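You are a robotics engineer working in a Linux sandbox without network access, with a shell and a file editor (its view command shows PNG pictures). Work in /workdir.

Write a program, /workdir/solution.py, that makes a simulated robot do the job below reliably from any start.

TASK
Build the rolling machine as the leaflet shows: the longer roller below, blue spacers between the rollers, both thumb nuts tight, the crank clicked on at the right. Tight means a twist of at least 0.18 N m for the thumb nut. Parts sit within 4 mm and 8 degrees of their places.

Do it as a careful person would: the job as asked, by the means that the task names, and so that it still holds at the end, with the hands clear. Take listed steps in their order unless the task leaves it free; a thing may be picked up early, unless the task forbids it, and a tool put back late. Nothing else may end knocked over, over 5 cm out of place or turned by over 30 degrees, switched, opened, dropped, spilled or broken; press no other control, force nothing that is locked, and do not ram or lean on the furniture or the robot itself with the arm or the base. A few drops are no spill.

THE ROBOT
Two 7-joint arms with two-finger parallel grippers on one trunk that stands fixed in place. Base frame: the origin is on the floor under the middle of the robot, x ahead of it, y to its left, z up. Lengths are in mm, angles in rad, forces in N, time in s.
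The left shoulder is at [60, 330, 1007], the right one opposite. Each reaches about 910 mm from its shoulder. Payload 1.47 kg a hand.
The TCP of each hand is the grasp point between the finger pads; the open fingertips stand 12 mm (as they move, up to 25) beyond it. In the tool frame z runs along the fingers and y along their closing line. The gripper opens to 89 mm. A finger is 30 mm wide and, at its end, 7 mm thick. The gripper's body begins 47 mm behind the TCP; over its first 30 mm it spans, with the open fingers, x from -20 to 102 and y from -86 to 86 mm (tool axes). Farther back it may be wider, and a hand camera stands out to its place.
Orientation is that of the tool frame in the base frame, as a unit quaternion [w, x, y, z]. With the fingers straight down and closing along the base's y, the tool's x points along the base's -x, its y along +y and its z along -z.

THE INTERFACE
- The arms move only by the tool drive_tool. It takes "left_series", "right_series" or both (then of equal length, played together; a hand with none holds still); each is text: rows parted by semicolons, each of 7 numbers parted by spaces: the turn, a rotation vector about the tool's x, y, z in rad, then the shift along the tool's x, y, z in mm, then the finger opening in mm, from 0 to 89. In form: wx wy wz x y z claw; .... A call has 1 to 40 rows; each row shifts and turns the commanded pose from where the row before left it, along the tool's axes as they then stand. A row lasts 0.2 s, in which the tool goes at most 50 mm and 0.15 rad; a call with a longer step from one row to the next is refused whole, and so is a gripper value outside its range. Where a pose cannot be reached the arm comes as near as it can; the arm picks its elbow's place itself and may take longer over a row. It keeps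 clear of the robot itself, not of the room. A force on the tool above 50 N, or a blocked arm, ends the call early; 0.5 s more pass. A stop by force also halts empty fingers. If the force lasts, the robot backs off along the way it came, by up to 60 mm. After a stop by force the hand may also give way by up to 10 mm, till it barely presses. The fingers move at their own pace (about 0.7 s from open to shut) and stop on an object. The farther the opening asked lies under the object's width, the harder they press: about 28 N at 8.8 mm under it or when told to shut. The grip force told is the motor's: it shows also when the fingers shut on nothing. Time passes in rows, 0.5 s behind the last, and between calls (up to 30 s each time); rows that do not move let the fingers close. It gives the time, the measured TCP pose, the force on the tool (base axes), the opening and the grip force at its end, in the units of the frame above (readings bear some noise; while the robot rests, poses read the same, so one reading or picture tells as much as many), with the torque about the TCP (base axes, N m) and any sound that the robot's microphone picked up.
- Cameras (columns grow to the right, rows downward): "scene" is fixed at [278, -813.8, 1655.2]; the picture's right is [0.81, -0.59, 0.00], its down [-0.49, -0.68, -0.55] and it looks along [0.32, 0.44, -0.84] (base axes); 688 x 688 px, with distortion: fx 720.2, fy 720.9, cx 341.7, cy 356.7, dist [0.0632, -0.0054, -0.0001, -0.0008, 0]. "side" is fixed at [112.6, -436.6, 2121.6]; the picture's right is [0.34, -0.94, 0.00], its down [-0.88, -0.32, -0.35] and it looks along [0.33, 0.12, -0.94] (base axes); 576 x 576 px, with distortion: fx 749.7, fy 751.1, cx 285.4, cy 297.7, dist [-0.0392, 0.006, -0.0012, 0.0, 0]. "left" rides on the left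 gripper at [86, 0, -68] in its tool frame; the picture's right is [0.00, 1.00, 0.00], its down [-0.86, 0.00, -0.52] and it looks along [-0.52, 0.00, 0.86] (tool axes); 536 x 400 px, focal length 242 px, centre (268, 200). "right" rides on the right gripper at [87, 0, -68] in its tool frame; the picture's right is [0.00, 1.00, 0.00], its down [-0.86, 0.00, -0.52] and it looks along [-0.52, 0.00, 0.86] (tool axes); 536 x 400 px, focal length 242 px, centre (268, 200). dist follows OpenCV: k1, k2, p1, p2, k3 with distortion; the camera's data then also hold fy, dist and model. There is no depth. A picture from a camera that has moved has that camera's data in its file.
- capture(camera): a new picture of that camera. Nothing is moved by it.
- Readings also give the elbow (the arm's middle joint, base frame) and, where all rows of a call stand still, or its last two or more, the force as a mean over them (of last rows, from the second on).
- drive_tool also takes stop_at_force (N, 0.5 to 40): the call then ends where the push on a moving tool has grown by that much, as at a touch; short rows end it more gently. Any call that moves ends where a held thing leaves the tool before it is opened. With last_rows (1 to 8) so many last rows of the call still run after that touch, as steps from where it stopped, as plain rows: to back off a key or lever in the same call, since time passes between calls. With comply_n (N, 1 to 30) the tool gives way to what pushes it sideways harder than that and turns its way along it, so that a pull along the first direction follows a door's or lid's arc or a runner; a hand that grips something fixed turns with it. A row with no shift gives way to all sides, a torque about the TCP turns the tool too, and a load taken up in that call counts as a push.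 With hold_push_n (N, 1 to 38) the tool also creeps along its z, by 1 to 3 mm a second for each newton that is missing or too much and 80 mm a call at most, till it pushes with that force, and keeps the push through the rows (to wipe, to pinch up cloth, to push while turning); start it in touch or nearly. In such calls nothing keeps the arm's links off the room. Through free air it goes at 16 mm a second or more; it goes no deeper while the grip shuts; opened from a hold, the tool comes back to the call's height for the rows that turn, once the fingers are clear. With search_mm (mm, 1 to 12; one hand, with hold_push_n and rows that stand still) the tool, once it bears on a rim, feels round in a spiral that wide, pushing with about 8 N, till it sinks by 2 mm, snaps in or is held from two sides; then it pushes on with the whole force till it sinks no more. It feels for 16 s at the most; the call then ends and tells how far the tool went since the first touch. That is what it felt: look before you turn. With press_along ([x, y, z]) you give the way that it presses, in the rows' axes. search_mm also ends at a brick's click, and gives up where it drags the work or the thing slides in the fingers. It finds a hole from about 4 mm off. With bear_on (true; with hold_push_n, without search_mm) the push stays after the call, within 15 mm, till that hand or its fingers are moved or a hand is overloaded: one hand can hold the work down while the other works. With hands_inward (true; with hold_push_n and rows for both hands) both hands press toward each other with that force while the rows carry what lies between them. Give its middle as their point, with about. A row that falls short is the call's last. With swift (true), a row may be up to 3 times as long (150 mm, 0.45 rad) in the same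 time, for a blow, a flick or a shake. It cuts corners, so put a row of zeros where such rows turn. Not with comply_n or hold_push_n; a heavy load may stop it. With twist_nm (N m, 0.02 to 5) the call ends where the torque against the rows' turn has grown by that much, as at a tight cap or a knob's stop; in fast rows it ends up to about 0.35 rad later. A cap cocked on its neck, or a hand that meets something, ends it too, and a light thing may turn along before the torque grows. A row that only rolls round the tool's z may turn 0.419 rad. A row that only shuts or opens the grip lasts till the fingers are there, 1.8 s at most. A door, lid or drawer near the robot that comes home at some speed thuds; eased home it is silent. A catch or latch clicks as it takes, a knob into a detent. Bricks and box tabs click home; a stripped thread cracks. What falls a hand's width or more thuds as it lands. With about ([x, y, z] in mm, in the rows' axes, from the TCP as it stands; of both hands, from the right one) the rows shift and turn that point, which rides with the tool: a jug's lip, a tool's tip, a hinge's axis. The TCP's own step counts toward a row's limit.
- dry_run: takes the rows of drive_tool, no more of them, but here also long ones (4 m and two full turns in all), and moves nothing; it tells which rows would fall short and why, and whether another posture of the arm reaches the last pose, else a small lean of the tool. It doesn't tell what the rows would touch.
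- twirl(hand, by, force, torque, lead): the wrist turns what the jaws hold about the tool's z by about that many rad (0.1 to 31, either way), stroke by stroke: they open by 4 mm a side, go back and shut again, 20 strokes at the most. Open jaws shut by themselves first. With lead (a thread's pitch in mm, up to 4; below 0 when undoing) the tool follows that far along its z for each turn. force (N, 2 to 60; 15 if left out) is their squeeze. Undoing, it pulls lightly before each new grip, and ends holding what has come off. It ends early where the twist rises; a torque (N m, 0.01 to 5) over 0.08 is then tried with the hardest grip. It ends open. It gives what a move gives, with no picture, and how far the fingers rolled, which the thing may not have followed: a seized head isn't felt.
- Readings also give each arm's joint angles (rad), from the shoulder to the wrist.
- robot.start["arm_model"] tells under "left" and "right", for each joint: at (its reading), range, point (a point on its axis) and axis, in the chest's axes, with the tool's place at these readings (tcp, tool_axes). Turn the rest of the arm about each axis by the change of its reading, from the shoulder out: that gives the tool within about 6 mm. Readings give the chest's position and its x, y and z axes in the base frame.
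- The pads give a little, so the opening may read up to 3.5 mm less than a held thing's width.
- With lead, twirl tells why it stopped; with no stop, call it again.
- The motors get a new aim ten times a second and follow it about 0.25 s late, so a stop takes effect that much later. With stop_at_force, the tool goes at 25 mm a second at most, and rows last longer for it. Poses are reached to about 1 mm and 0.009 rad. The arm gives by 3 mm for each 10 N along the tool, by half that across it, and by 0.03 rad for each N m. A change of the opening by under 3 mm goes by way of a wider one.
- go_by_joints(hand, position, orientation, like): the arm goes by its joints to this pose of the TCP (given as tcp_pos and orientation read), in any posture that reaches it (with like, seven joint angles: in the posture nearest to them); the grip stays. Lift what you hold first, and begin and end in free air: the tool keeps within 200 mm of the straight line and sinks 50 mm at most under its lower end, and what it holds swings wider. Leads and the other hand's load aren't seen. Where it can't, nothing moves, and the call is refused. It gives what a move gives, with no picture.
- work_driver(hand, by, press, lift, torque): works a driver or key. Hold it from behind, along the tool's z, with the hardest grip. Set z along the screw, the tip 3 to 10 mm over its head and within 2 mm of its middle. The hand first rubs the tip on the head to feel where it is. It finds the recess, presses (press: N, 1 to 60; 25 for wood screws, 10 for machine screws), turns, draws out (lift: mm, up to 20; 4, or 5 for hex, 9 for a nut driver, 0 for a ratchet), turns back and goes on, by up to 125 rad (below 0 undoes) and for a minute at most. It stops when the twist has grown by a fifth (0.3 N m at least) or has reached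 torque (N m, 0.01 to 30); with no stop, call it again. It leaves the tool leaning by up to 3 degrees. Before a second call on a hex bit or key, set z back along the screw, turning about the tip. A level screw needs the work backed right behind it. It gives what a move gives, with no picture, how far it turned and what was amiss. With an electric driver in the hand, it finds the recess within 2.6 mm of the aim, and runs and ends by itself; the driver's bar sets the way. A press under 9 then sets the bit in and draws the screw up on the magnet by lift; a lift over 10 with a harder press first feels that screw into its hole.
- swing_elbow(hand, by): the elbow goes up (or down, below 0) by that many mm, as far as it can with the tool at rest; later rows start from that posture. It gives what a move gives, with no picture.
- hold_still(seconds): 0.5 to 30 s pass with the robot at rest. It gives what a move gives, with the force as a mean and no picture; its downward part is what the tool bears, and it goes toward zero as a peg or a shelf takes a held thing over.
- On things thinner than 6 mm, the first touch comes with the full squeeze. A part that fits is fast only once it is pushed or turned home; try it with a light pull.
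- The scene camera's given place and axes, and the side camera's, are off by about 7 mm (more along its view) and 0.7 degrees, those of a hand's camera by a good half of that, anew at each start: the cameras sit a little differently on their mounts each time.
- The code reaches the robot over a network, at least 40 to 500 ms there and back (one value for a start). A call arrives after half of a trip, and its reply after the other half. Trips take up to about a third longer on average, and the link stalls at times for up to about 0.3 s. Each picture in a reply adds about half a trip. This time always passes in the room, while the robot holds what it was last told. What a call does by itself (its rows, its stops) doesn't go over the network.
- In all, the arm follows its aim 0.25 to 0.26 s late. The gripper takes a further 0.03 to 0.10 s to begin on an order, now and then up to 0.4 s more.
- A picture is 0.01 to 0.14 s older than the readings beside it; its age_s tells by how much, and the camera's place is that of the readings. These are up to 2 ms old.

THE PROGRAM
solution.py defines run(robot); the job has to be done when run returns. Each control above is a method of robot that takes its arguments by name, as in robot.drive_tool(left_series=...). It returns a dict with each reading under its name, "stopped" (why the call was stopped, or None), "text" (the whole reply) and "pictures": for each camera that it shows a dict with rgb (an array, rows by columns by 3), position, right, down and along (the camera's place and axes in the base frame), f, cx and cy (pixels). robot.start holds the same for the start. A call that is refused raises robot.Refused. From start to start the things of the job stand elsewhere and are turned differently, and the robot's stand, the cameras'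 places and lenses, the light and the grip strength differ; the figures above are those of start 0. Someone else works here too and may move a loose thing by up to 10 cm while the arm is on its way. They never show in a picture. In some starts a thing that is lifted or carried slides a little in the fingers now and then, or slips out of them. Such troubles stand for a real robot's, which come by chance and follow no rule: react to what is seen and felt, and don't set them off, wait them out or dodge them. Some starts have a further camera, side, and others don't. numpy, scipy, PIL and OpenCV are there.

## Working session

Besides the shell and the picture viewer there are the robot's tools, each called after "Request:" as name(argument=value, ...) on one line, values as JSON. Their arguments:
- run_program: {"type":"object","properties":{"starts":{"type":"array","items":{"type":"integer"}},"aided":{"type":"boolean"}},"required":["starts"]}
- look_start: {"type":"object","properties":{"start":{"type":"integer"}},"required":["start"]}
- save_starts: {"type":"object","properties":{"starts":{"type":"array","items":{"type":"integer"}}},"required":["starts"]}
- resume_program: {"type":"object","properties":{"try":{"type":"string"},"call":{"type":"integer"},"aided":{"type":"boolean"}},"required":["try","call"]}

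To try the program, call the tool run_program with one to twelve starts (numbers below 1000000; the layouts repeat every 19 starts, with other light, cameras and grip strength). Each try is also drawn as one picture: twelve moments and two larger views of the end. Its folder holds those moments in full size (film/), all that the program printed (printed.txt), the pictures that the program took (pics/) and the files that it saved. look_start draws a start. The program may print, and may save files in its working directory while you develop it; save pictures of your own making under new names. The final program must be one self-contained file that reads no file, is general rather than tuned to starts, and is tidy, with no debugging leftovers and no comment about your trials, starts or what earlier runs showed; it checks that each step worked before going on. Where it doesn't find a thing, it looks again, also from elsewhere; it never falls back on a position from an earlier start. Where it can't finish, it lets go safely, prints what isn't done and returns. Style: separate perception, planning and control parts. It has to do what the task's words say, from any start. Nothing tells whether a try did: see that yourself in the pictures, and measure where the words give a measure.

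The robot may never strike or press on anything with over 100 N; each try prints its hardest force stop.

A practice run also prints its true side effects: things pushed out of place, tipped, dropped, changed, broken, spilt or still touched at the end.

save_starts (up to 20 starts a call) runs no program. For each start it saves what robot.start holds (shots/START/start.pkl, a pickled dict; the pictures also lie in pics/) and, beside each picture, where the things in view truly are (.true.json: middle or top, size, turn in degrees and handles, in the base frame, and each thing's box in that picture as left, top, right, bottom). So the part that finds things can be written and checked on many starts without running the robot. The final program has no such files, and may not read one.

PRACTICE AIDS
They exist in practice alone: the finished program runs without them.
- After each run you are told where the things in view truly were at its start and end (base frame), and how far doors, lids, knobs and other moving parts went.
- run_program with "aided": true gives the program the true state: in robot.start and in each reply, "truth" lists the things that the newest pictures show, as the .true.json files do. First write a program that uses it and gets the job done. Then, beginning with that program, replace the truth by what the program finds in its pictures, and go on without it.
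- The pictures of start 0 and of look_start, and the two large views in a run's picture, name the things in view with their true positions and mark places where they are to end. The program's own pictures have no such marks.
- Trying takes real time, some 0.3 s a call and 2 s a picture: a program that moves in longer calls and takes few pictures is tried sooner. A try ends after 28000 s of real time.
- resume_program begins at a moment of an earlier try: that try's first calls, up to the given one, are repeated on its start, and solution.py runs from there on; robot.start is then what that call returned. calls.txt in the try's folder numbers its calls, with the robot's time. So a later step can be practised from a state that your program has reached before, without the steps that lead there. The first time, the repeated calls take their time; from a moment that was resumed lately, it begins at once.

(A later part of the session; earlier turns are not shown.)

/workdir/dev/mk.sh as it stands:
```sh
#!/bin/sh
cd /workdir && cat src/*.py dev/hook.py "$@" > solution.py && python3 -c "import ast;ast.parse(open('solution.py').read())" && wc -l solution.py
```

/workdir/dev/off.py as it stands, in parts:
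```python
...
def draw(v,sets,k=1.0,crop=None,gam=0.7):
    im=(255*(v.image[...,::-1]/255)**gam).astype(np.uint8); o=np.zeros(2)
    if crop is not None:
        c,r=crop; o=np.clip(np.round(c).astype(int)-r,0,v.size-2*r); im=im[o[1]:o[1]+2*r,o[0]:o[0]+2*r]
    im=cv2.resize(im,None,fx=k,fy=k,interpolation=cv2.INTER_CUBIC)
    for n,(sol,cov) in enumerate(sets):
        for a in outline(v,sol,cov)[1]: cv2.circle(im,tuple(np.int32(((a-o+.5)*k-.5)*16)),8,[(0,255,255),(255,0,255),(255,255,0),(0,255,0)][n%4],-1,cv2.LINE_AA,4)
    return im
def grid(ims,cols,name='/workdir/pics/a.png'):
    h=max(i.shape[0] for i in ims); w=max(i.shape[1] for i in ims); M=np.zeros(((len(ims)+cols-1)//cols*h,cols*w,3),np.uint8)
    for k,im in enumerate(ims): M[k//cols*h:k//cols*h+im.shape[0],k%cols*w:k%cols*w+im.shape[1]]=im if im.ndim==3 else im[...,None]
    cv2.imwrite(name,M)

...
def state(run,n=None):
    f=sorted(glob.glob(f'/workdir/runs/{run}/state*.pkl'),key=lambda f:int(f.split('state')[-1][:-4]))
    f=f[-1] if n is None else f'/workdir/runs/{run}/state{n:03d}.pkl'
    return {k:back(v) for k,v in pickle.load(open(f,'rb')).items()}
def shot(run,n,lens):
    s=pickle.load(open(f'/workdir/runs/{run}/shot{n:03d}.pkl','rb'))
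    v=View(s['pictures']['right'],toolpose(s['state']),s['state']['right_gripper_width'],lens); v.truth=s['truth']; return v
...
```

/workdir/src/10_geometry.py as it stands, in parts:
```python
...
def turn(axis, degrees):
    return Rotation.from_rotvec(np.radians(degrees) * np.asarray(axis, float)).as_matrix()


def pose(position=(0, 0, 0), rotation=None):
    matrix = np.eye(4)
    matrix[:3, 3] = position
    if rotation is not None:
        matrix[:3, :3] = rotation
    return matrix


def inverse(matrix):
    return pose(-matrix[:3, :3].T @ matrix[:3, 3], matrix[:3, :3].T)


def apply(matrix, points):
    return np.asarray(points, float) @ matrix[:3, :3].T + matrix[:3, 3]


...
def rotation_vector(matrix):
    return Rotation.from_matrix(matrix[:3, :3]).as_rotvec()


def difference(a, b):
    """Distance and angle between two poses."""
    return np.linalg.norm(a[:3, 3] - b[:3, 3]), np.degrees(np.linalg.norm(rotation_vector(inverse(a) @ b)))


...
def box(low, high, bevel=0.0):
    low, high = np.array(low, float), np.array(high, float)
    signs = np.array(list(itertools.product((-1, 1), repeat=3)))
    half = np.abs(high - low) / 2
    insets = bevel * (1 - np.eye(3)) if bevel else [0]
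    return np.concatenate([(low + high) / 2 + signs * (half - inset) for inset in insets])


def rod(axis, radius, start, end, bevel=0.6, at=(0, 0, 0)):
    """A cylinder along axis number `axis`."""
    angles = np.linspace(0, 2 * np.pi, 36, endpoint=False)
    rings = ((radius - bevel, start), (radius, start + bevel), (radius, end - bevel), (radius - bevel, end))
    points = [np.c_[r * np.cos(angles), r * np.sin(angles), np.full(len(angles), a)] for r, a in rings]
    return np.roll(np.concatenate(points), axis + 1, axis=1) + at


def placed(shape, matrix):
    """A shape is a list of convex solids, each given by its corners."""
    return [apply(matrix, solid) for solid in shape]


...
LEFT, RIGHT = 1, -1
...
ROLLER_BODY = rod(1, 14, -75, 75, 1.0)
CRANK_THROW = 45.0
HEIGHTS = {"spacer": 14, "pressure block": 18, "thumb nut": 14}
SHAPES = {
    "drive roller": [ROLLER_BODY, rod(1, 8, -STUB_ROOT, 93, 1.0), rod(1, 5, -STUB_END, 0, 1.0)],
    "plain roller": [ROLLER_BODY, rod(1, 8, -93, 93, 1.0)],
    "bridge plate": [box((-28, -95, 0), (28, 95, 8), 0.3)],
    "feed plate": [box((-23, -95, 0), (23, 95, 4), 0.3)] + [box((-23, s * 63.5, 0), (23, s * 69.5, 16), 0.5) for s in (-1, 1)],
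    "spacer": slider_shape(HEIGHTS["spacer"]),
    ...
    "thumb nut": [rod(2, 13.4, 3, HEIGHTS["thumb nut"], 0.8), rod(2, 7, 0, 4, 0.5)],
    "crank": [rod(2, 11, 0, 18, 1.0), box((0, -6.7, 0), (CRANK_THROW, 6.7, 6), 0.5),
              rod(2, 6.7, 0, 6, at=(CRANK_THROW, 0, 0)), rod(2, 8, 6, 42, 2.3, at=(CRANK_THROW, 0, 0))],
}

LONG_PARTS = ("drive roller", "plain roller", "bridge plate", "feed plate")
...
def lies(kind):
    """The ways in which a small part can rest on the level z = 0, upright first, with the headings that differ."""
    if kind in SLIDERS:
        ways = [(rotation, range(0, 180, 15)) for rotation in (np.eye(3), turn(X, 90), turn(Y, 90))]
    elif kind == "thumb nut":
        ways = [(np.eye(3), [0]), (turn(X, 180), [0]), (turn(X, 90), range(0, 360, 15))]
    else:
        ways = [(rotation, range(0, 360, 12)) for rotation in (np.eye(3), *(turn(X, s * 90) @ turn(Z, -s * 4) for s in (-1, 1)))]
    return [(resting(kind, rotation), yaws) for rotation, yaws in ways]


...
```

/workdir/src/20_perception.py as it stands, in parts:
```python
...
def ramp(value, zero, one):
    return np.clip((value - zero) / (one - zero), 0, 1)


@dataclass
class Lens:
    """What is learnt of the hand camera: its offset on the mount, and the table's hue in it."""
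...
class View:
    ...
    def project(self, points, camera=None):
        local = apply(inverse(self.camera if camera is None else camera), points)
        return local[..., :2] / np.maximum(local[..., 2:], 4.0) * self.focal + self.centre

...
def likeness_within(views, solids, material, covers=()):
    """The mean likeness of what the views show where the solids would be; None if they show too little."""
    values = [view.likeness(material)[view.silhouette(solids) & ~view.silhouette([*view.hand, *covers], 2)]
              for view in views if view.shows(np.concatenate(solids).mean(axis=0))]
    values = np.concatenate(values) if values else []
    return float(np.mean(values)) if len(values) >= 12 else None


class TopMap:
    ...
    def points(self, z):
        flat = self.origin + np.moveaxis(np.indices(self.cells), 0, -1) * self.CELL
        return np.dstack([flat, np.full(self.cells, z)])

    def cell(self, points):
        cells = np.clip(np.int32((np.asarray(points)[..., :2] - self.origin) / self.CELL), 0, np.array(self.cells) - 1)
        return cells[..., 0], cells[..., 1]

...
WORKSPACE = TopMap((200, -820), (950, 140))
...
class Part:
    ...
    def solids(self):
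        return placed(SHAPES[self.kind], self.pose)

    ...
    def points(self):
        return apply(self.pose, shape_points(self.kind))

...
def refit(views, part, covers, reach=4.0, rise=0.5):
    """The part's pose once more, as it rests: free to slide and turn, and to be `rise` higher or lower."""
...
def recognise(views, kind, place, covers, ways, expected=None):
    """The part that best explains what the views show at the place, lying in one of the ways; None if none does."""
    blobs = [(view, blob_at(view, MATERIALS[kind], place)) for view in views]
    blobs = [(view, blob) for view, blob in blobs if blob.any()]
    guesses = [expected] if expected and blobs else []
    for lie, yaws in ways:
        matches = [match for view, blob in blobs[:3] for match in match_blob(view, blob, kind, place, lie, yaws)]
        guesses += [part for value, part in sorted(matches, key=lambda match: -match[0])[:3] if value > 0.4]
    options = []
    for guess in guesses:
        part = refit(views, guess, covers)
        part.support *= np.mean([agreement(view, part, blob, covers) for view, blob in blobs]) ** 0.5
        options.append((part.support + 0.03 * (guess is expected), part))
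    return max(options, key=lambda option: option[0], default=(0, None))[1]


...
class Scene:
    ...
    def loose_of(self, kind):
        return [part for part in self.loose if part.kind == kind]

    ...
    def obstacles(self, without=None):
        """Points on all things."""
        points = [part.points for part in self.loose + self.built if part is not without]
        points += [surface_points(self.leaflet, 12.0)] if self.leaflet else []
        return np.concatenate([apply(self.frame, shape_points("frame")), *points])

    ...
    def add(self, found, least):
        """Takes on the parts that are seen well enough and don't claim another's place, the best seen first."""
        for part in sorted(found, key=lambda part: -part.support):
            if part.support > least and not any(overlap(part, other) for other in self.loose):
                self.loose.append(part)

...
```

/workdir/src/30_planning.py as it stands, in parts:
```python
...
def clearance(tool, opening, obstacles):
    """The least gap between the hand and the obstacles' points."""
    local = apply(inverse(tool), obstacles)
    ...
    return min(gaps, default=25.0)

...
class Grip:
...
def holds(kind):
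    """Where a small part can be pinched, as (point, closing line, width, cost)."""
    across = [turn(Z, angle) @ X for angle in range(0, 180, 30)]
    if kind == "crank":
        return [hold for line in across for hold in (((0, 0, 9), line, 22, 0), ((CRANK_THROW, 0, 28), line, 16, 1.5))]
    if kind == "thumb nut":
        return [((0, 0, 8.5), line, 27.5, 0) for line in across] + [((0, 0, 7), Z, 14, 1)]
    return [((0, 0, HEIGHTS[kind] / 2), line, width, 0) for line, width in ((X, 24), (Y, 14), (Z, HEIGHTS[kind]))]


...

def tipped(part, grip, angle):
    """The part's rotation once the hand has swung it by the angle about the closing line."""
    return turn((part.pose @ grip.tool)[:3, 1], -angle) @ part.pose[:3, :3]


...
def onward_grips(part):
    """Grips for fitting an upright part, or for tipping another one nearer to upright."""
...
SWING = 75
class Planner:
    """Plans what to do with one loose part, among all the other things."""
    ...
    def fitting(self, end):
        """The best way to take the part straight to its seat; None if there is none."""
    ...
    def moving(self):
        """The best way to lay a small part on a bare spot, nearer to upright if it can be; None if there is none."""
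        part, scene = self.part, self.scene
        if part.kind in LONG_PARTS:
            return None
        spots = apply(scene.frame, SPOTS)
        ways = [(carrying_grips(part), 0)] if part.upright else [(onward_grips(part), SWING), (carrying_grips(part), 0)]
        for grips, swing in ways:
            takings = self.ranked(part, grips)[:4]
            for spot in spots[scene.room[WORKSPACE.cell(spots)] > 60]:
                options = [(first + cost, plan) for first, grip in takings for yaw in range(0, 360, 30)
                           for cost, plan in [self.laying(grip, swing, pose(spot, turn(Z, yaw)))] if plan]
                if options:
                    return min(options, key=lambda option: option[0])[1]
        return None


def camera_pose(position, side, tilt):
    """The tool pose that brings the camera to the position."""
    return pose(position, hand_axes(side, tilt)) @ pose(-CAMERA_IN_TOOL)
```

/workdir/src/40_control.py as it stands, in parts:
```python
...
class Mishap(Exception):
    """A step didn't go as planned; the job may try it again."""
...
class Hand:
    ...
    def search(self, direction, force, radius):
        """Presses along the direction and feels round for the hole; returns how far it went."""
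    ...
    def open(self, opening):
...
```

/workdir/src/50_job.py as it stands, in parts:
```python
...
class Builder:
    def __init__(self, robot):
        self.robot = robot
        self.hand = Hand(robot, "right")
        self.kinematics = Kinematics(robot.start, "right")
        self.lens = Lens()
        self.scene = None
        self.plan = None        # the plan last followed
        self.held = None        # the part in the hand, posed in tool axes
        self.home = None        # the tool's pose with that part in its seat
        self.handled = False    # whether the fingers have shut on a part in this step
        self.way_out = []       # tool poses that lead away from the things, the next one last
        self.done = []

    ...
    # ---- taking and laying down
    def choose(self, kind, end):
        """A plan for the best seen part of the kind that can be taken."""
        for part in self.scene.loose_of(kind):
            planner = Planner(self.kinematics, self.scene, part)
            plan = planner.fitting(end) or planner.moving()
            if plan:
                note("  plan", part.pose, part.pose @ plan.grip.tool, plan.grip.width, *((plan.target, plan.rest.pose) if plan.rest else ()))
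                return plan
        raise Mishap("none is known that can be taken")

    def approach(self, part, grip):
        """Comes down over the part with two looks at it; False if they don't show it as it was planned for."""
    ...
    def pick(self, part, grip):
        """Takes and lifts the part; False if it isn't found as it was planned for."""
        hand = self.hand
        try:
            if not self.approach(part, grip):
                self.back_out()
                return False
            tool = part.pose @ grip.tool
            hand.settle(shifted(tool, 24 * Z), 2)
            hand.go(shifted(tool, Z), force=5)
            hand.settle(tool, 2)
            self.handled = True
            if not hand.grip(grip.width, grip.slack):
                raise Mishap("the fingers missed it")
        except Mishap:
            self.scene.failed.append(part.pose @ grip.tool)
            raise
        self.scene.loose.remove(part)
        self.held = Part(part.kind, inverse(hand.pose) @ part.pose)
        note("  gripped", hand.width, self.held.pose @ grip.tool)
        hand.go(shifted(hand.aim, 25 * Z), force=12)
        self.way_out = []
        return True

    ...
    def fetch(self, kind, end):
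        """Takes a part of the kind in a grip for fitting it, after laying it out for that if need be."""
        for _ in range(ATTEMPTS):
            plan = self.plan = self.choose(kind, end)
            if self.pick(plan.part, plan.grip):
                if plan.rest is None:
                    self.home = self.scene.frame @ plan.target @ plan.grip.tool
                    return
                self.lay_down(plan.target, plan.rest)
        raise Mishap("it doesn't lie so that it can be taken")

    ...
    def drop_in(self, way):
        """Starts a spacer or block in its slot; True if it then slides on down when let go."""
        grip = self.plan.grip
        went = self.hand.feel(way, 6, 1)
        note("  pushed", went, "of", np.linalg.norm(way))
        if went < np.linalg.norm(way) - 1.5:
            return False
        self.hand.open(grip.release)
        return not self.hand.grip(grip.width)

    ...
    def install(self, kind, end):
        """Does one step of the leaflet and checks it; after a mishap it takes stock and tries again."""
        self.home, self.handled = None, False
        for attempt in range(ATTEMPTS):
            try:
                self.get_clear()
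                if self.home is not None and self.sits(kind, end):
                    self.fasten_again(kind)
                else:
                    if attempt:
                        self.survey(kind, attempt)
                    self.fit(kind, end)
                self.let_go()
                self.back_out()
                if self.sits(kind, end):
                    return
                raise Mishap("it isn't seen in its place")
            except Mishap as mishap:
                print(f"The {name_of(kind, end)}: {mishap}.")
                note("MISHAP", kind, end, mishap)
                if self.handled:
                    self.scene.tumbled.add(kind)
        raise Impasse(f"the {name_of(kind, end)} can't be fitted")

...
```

View /workdir/pics/a.png

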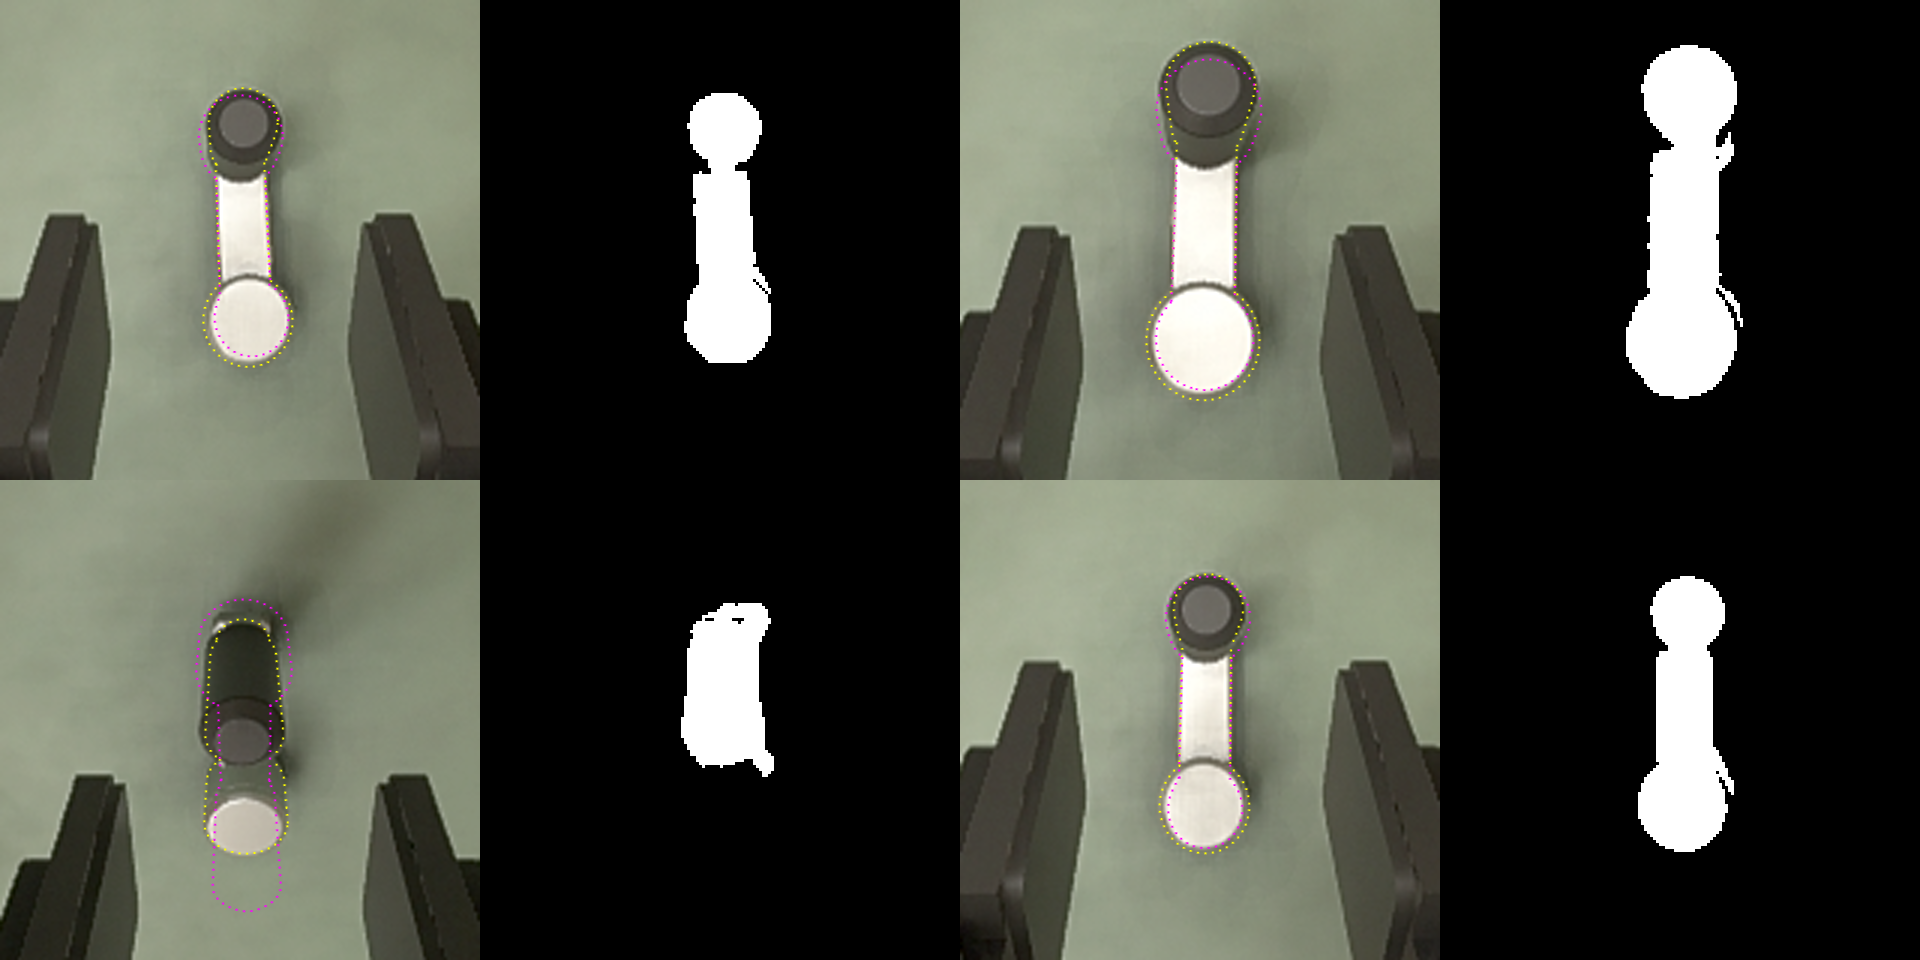

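```bash
cd /workdir; cat > dev/t40.py <<'E'
exec(open('/workdir/dev/off.py').read())
S=state('013_start17'); lens=S['lens']; sc=S['scene']
def P(p,r): return pose(p,Rotation.from_rotvec(np.radians(r)).as_matrix())
ims=[]
for n,pp in ((76,P((653,-425.1,751.6),(-64.4,73.8,-69.1))),(77,P((653,-425.1,751.6),(-64.4,73.8,-69.1))),(78,P((595.8,-578.9,751.5),(-83.9,-41.1,46.9))),(79,P((595.8,-578.9,751.5),(-83.9,-41.1,46.9)))):
    v=shot('013_start17',n,lens)
    part=refit([v],Part('crank',pp),[])
    print([ (t['centre'],t['size']) for t in (v.truth or []) if t['name']=='crank'],part.support)
    c=v.project(part.foot)
    ims.append(draw(v,[(part.solids,v.hand)],4,(c,75)))
grid(ims,2)
E
python3 dev/t40.py
```

```text
[([671.0, -448.0, 750.0], [64.0, 22.0, 42.0])] 0.47058823529411764
[([671.0, -448.0, 750.0], [64.0, 22.0, 42.0])] 0.48717948717948717
[([592.0, -549.0, 750.0], [64.0, 22.0, 42.0])] 0.6470588235294118
[([592.0, -549.0, 750.0], [64.0, 22.0, 42.0])] 0.6101694915254238
```

View /workdir/pics/a.png

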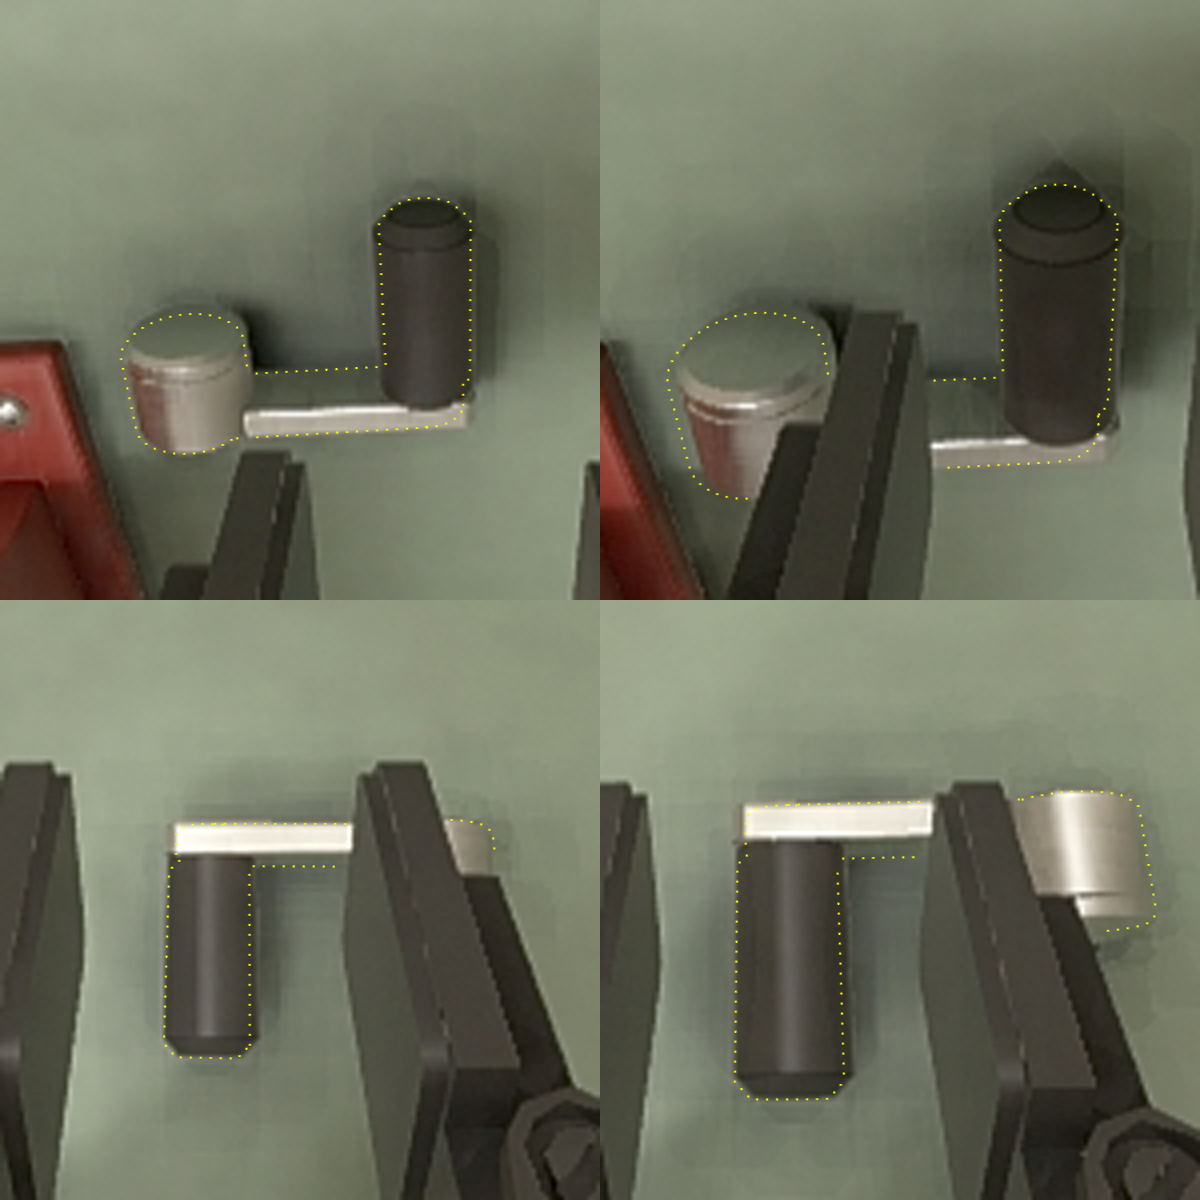

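```bash
cd /workdir; cat > dev/t41.py <<'E'
exec(open('/workdir/dev/off.py').read())
import re
def P(p,r): return pose(p,Rotation.from_rotvec(np.radians(r)).as_matrix())
data=[]
S=state('013_start17'); lens=S['lens']
data+= [([shot('013_start17',n,lens) for n in ns],pp) for ns,pp in (((76,77),P((653,-425.1,751.6),(-64.4,73.8,-69.1))),((78,79),P((595.8,-578.9,751.5),(-83.9,-41.1,46.9))),((80,81,82),P((571.7,-546.1,740.1),(0,0,-27.9))),((67,68),P((739.5,-487.3,740.2),(0,0,-89.1))))]
for run in ('013_start7','013_start10','013_start15','013_start18'):
    L=open(f'/workdir/runs/{run}/log.txt').read().split('STEP (crank')[1]
    lens=state(run)['lens']
    m=re.search(r'plan <\[([^\]]*)\] \[([^\]]*)\]>',L); pp=P(np.array(m[1].split(),float),np.array(m[2].split(),float))
    ns=[int(x) for x in re.findall(r'SHOT (\d+)',L)[:2]]
    data.append(([shot(run,n,lens) for n in ns],pp))
def shape(T,R,b,H,w,e,hb,t): return [rod(2,11,0,H,hb),box((0,-w,0),(T+e,w,t),0.5),rod(2,R,t,42,b,at=(T,0,0))]
def score(p):
    SHAPES['crank']=shape(*p)
    return np.array([refit(vs,Part('crank',pp),[],3,1.0).support for vs,pp in data])
p=np.array([44,9,3,18,6.7,7,1,6.]); best=score(p); print(best,best.mean())
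for it in range(2):
  for k in range(len(p)):
    for d in (-1,-.5,.5,1):
        q=p.copy(); q[k]+=d*(0.5 if k in(1,4,6) else 1); s=score(q)
        if s.mean()>best.mean()+0.002: p,best=q,s
  print(p,best,best.mean())
E
time python3 dev/t41.py
```

```text
[0.51 0.78 0.68 0.63 0.77 0.73 0.68 0.51] 0.662066021870487
[44.    8.75  2.5  19.5   6.7   6.    1.5   6.  ] [0.56 0.82 0.66 0.72 0.76 0.71 0.72 0.57] 0.6909248205960492
[44.    8.75  2.5  19.5   6.7   5.    1.5   6.  ] [0.54 0.8  0.69 0.72 0.75 0.71 0.75 0.61] 0.6960698637835059
real	1m6.699s
user	1m6.495s
sys	0m0.189s
```

```bash
cd /workdir; python3 - <<'E'
import re
def sub(f,a,b):
    s=open(f).read(); assert s.count(a)==1,(f,a,s.count(a)); open(f,'w').write(s.replace(a,b))
g='src/10_geometry.py'
sub(g,'CRANK_THROW = 45.0\n','CRANK_THROW = 44.0\nKNOB = rod(2, 8.8, 6, 42, 2.7, at=(CRANK_THROW, 0, 0))\n')
sub(g,'''    "crank": [rod(2, 11, 0, 18, 1.0), box((0, -6.7, 0), (CRANK_THROW, 6.7, 6), 0.5),
              rod(2, 6.7, 0, 6, at=(CRANK_THROW, 0, 0)), rod(2, 8, 6, 42, 2.3, at=(CRANK_THROW, 0, 0))],
''','''    "crank": [rod(2, 11, 0, 18, 1.0), box((0, -6.7, 0), (CRANK_THROW + 6.5, 6.7, 6), 0.5), KNOB],
''')
sub(g,'turn(Z, -s * 4)','turn(Z, -s * 3)')
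sub('src/30_planning.py','((CRANK_THROW, 0, 28), line, 16, 1.5)','((CRANK_THROW, 0, 28), line, 18, 1.5)')
sub('src/20_perception.py','''        options.append((part.support + 0.03''','''        if kind == "crank":     # from above, only the black knob tells its ends apart
            part.support *= 0.4 + 0.6 * ramp(likeness_within(views, placed([KNOB], part.pose), "black", covers) or 0, 0.2, 0.7)
        note("    option", part.pose, part.support)
        options.append((part.support + 0.03''')
E
cat > dev/t42.py <<'E'
exec(open('/workdir/dev/off.py').read())
import re
def P(p,r): return pose(p,Rotation.from_rotvec(np.radians(r)).as_matrix())
def note(*a): print('    ',a[1][:3,3],np.degrees(rotation_vector(a[1])),round(a[2],2)) if a[0]=='    option' and a[2]>0.25 else None
data=[]
S=state('013_start17'); lens=S['lens']
U=P((571.7,-546.1,740.1),(0,0,-27.9))
data+= [([shot('013_start17',n,lens) for n in ns],pp) for ns,pp in (((76,77),P((653,-425.1,751.6),(-64.4,73.8,-69.1))),((78,),P((595.8,-578.9,751.5),(-83.9,-41.1,46.9))),((80,81),U),((82,),U),((83,),U),((67,68),P((739.5,-487.3,740.2),(0,0,-89.1))))]
for vs,pp in data:
    part=Part('crank',pp); print('case',pp[:3,3],[round(likeness_within([v],placed([KNOB],pp),'black') or -1,2) for v in vs],[round(likeness_within([v],part.solids[:1],'black') or -1,2) for v in vs])
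    r=recognise(vs,'crank',part.foot,[],lies('crank'),part); print('  ->',difference(r.pose,pp),r.support)
E
time python3 dev/t42.py
```

```text
case [ 653.  -425.1  751.6] [0.93, 0.97] [0.36, 0.28]
     [ 652.28 -426.59  751.6 ] [-64.57  73.57 -68.86] 0.43
     [ 652.19 -426.59  751.15] [-65.48  72.93 -69.41] 0.42
  -> (np.float64(1.6538031277948577), np.float64(0.32989240969214656)) 0.42909570817573844
case [ 595.8 -578.9  751.5] [0.85] [0.42]
     [ 598.21 -578.51  751.21] [-84.09 -40.49  46.31] 0.71
  -> (np.float64(2.4585297022114676), np.float64(0.7717160918592445)) 0.7084321504938607
case [ 571.7 -546.1  740.1] [0.79, 0.83] [0.04, 0.05]
     [ 572.08 -546.83  739.25] [  0.     0.   -26.92] 0.64
     [ 572.07 -546.85  739.25] [  0.     0.   -26.89] 0.65
     [ 572.06 -546.85  739.26] [  0.     0.   -26.88] 0.65
  -> (np.float64(1.1856923383188165), np.float64(0.9761232337998526)) 0.6419908459531188
case [ 571.7 -546.1  740.1] [0.9] [0.14]
     [ 571.91 -546.15  740.14] [  0.     0.   -27.43] 0.5
     [ 580.1  -551.37  740.15] [  0.     0.   -27.79] 0.27
     [ 580.77 -551.74  740.17] [  0.     0.   -27.82] 0.25
  -> (np.float64(0.21511759348912876), np.float64(0.47185500186463386)) 0.503236861100553
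case [ 571.7 -546.1  740.1] [0.83] [0.07]
     [ 572.04 -546.6   739.77] [  0.     0.   -26.88] 0.65
     [ 572.03 -546.6   739.77] [  0.     0.   -26.86] 0.65
     [ 612.63 -567.65  740.11] [  0.     0.   151.76] 0.3
     [ 572.04 -546.55  739.78] [  0.     0.   -26.95] 0.64
  -> (np.float64(0.6871206408155273), np.float64(1.0215522503826147)) 0.6534776694538792
case [ 739.5 -487.3  740.2] [0.87, 0.94] [0.21, 0.23]
     [ 739.93 -488.63  740.44] [  0.     0.   -89.81] 0.6
     [ 739.94 -488.67  740.45] [  0.     0.   -89.82] 0.58
     [ 739.87 -488.67  740.48] [  0.     0.   -89.73] 0.59
     [ 739.92 -488.65  740.46] [  0.     0.   -89.79] 0.59
  -> (np.float64(1.4210579554338953), np.float64(0.7101373846886371)) 0.5966161471697994
real	0m6.154s
user	0m6.059s
sys	0m0.308s
```

```bash
cd /workdir; python3 - <<'E'
def sub(f,a,b):
    s=open(f).read(); assert s.count(a)==1,(f,a,s.count(a)); open(f,'w').write(s.replace(a,b))
p='src/30_planning.py'
sub('src/20_perception.py','        note("    option", part.pose, part.support)\n','')
sub(p,'''def tipped(part''','''def cramped_grips(part):
    """Carrying grips for a part with little room round it: opened less, and with the pads' edges."""
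    return [Grip(grip.tool @ pose(aside * X), grip.width, grip.width + 9, grip.cost + abs(aside) / 10, 4)
            for grip in carrying_grips(part, (0,)) for aside in (0, 6, -6, 10, -10)]


def tipped(part''')
sub(p,'''        ways = [(carrying_grips(part), 0)] if part.upright else [(onward_grips(part), SWING), (carrying_grips(part), 0)]
        for grips, swing in ways:
''','''        ways = [] if part.upright else [(onward_grips(part), SWING)]
        for grips, swing in [*ways, (carrying_grips(part), 0), (cramped_grips(part), 0)]:
''')
sub(p,'''def camera_pose(''','''def make_plan(kinematics, scene, kind, end):
    """What to do next for fitting a part of the kind: take one, lay one out, or clear a neighbour away."""
    parts = scene.loose_of(kind)
    planners = [Planner(kinematics, scene, part) for part in parts]
    neighbours = sorted((other for other in scene.loose if other.kind != kind and gap_to(other, parts) < 60),
                        key=lambda other: gap_to(other, parts))
    plans = itertools.chain((planner.fitting(end) for planner in planners), (planner.moving() for planner in planners),
                            (Planner(kinematics, scene, other).moving() for other in neighbours))
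    return next((plan for plan in plans if plan), None)


def camera_pose(''')
sub(p,'''@dataclass
class Plan:''','''def gap_to(part, others):
    return min((KDTree(other.points).query(part.points)[0].min() for other in others), default=np.inf)


@dataclass
class Plan:''')
j='src/50_job.py'
sub(j,'''    def choose(self, kind, end):
        """A plan for the best seen part of the kind that can be taken."""
        for part in self.scene.loose_of(kind):
            planner = Planner(self.kinematics, self.scene, part)
            plan = planner.fitting(end) or planner.moving()
            if plan:
                note("  plan", part.pose, part.pose @ plan.grip.tool, plan.grip.width, *((plan.target, plan.rest.pose) if plan.rest else ()))
                return plan
        raise Mishap("none is known that can be taken")

''','')
sub(j,'''            plan = self.plan = self.choose(kind, end)
''','''            plan = make_plan(self.kinematics, self.scene, kind, end)
            if plan is None:
                raise Mishap("none is known that can be taken")
            self.plan = plan
            note("  plan", plan.part.kind, plan.part.pose, plan.part.pose @ plan.grip.tool, plan.grip.width, plan.grip.opening, *((plan.target, plan.rest.pose) if plan.rest else ()))
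''')
sub(j,'''        self.handled = False    # whether the fingers have shut on a part in this step
''','''        self.handled = set()    # the kinds on which the fingers have shut in this step
''')
sub(j,'            self.handled = True\n','            self.handled.add(part.kind)\n')
sub(j,'self.home, self.handled = None, False','self.home, self.handled = None, set()')
sub(j,'''                if self.handled:
                    self.scene.tumbled.add(kind)
''','''                self.scene.tumbled |= self.handled
''')
E
cat > dev/t43.py <<'E'
exec(open('/workdir/dev/off.py').read())
S=state('013_start16'); sc=S['scene']; K=S['kinematics']
sc.loose.append(Part('spacer',pose((418,-432.1,739.8),turn(Z,68.4))))
for p in sc.loose: print(p.kind,p.pose[:3,3])
t=time.time(); pl=make_plan(K,sc,'spacer',RIGHT); print(time.time()-t)
print(pl.part.kind,(pl.part.pose@pl.grip.tool)[:3,3],pl.grip.width,pl.grip.opening,pl.grip.cost,pl.rest and pl.rest.pose[:3,3], clearance(pl.part.pose@pl.grip.tool,pl.grip.opening,sc.obstacles(pl.part)))
# many random moved places
rng=np.random.default_rng(0)
import collections
res=collections.Counter()
for run in ('013_start16','013_start7','013_start10','013_start15'):
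  S=state(run,31) if 0 else state(run,int(sorted(glob.glob(f'/workdir/runs/{run}/state*.pkl'))[0][-7:-4])); sc=S['scene']; K=S['kinematics']
  small=[p for p in sc.loose if p.kind not in LONG_PARTS]
  for it in range(25):
    p=small[rng.integers(len(small))]; old=p.pose.copy(); ob=sc.obstacles(p)
    for _ in range(50):
        a=rng.uniform(0,6.28); r=rng.uniform(30,100)
        p.pose=pose(old[:3,3]+[r*np.cos(a),r*np.sin(a),0],turn(Z,rng.uniform(-30,30))@old[:3,:3])
        g=KDTree(ob[ob[:,2]<790][:,:2]).query(p.points[:,:2])[0].min()
        if g>5 and sc.room[WORKSPACE.cell(p.pose[:3,3])]>20 and np.any(np.abs(apply(inverse(sc.frame),p.foot)[:2])>(60,100)): break
    keep=sc.loose; sc.loose=[q for q in keep if q.kind!=p.kind or q is p]
    t=time.time(); pl=make_plan(K,sc,p.kind,RIGHT if p.kind!='crank' else 0); t=time.time()-t
    k='none' if pl is None else 'fit' if pl.rest is None else 'neigh' if pl.part is not p else 'cramp' if pl.grip.slack==4 else 'move'
    res[k]+=1
    if k!='fit' and not(k=='move' and p.kind=='crank'): print(run,p.kind,apply(inverse(sc.frame),p.foot),round(g,1),k,round(t,1))
    sc.loose=keep; p.pose=old
print(res)
E
time python3 dev/t43.py
```

```text
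bridge plate [522.25 -55.59 760.  ]
feed plate [616.57 -66.99 759.98]
plain roller [443.05 -46.33 761.12]
thumb nut [ 335.56 -556.86  740.08]
pressure block [ 425.4  -485.2   739.65]
pressure block [ 341.92 -320.81  739.73]
crank [ 553.2  -406.59  739.36]
thumb nut [ 382.57 -442.7   740.34]
spacer [ 418.  -432.1  739.8]
9.141112565994263
spacer [ 423.58 -434.31  766.72] 24 33 0.6 [ 490.65 -499.64  739.97] 6.082188247559344
013_start16 pressure block [-156.99 -177.52   -0.32] 12.4 move 5.9
013_start16 spacer [-72.11 -78.02   0.08] 5.2 none 2.5
013_start16 spacer [  17.65 -145.02   -0.1 ] 6.9 neigh 8.3
013_start7 thumb nut [ -21.32 -142.75    0.2 ] 29.4 move 11.6
013_start7 pressure block [  61.43 -238.81   -0.3 ] 13.8 cramp 6.7
013_start10 thumb nut [ -54.1  -128.06    0.41] 14.7 move 10.7
013_start15 pressure block [ -17.35 -254.19    0.11] 8.8 neigh 5.2
013_start15 spacer [-147.89 -176.11    0.17] 12.9 move 7.3
013_start15 pressure block [-135.75 -159.89   -0.36] 18.5 move 8.2
013_start15 pressure block [-103.67  -63.68   -0.36] 33.8 move 8.8
Counter({'fit': 81, 'move': 15, 'neigh': 2, 'none': 1, 'cramp': 1})
real	2m45.406s
user	2m45.080s
sys	0m0.168s
```

```bash
cd /workdir; sed -i 's/if went < np.linalg.norm(way) - 1.5:/if went < np.linalg.norm(way) - 2.2:/' src/50_job.py; dev/mk.sh; df -h /workdir | tail -1
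```

```text
1742 solution.py
/dev/vda        252G  3.7G   78G   5% /
```

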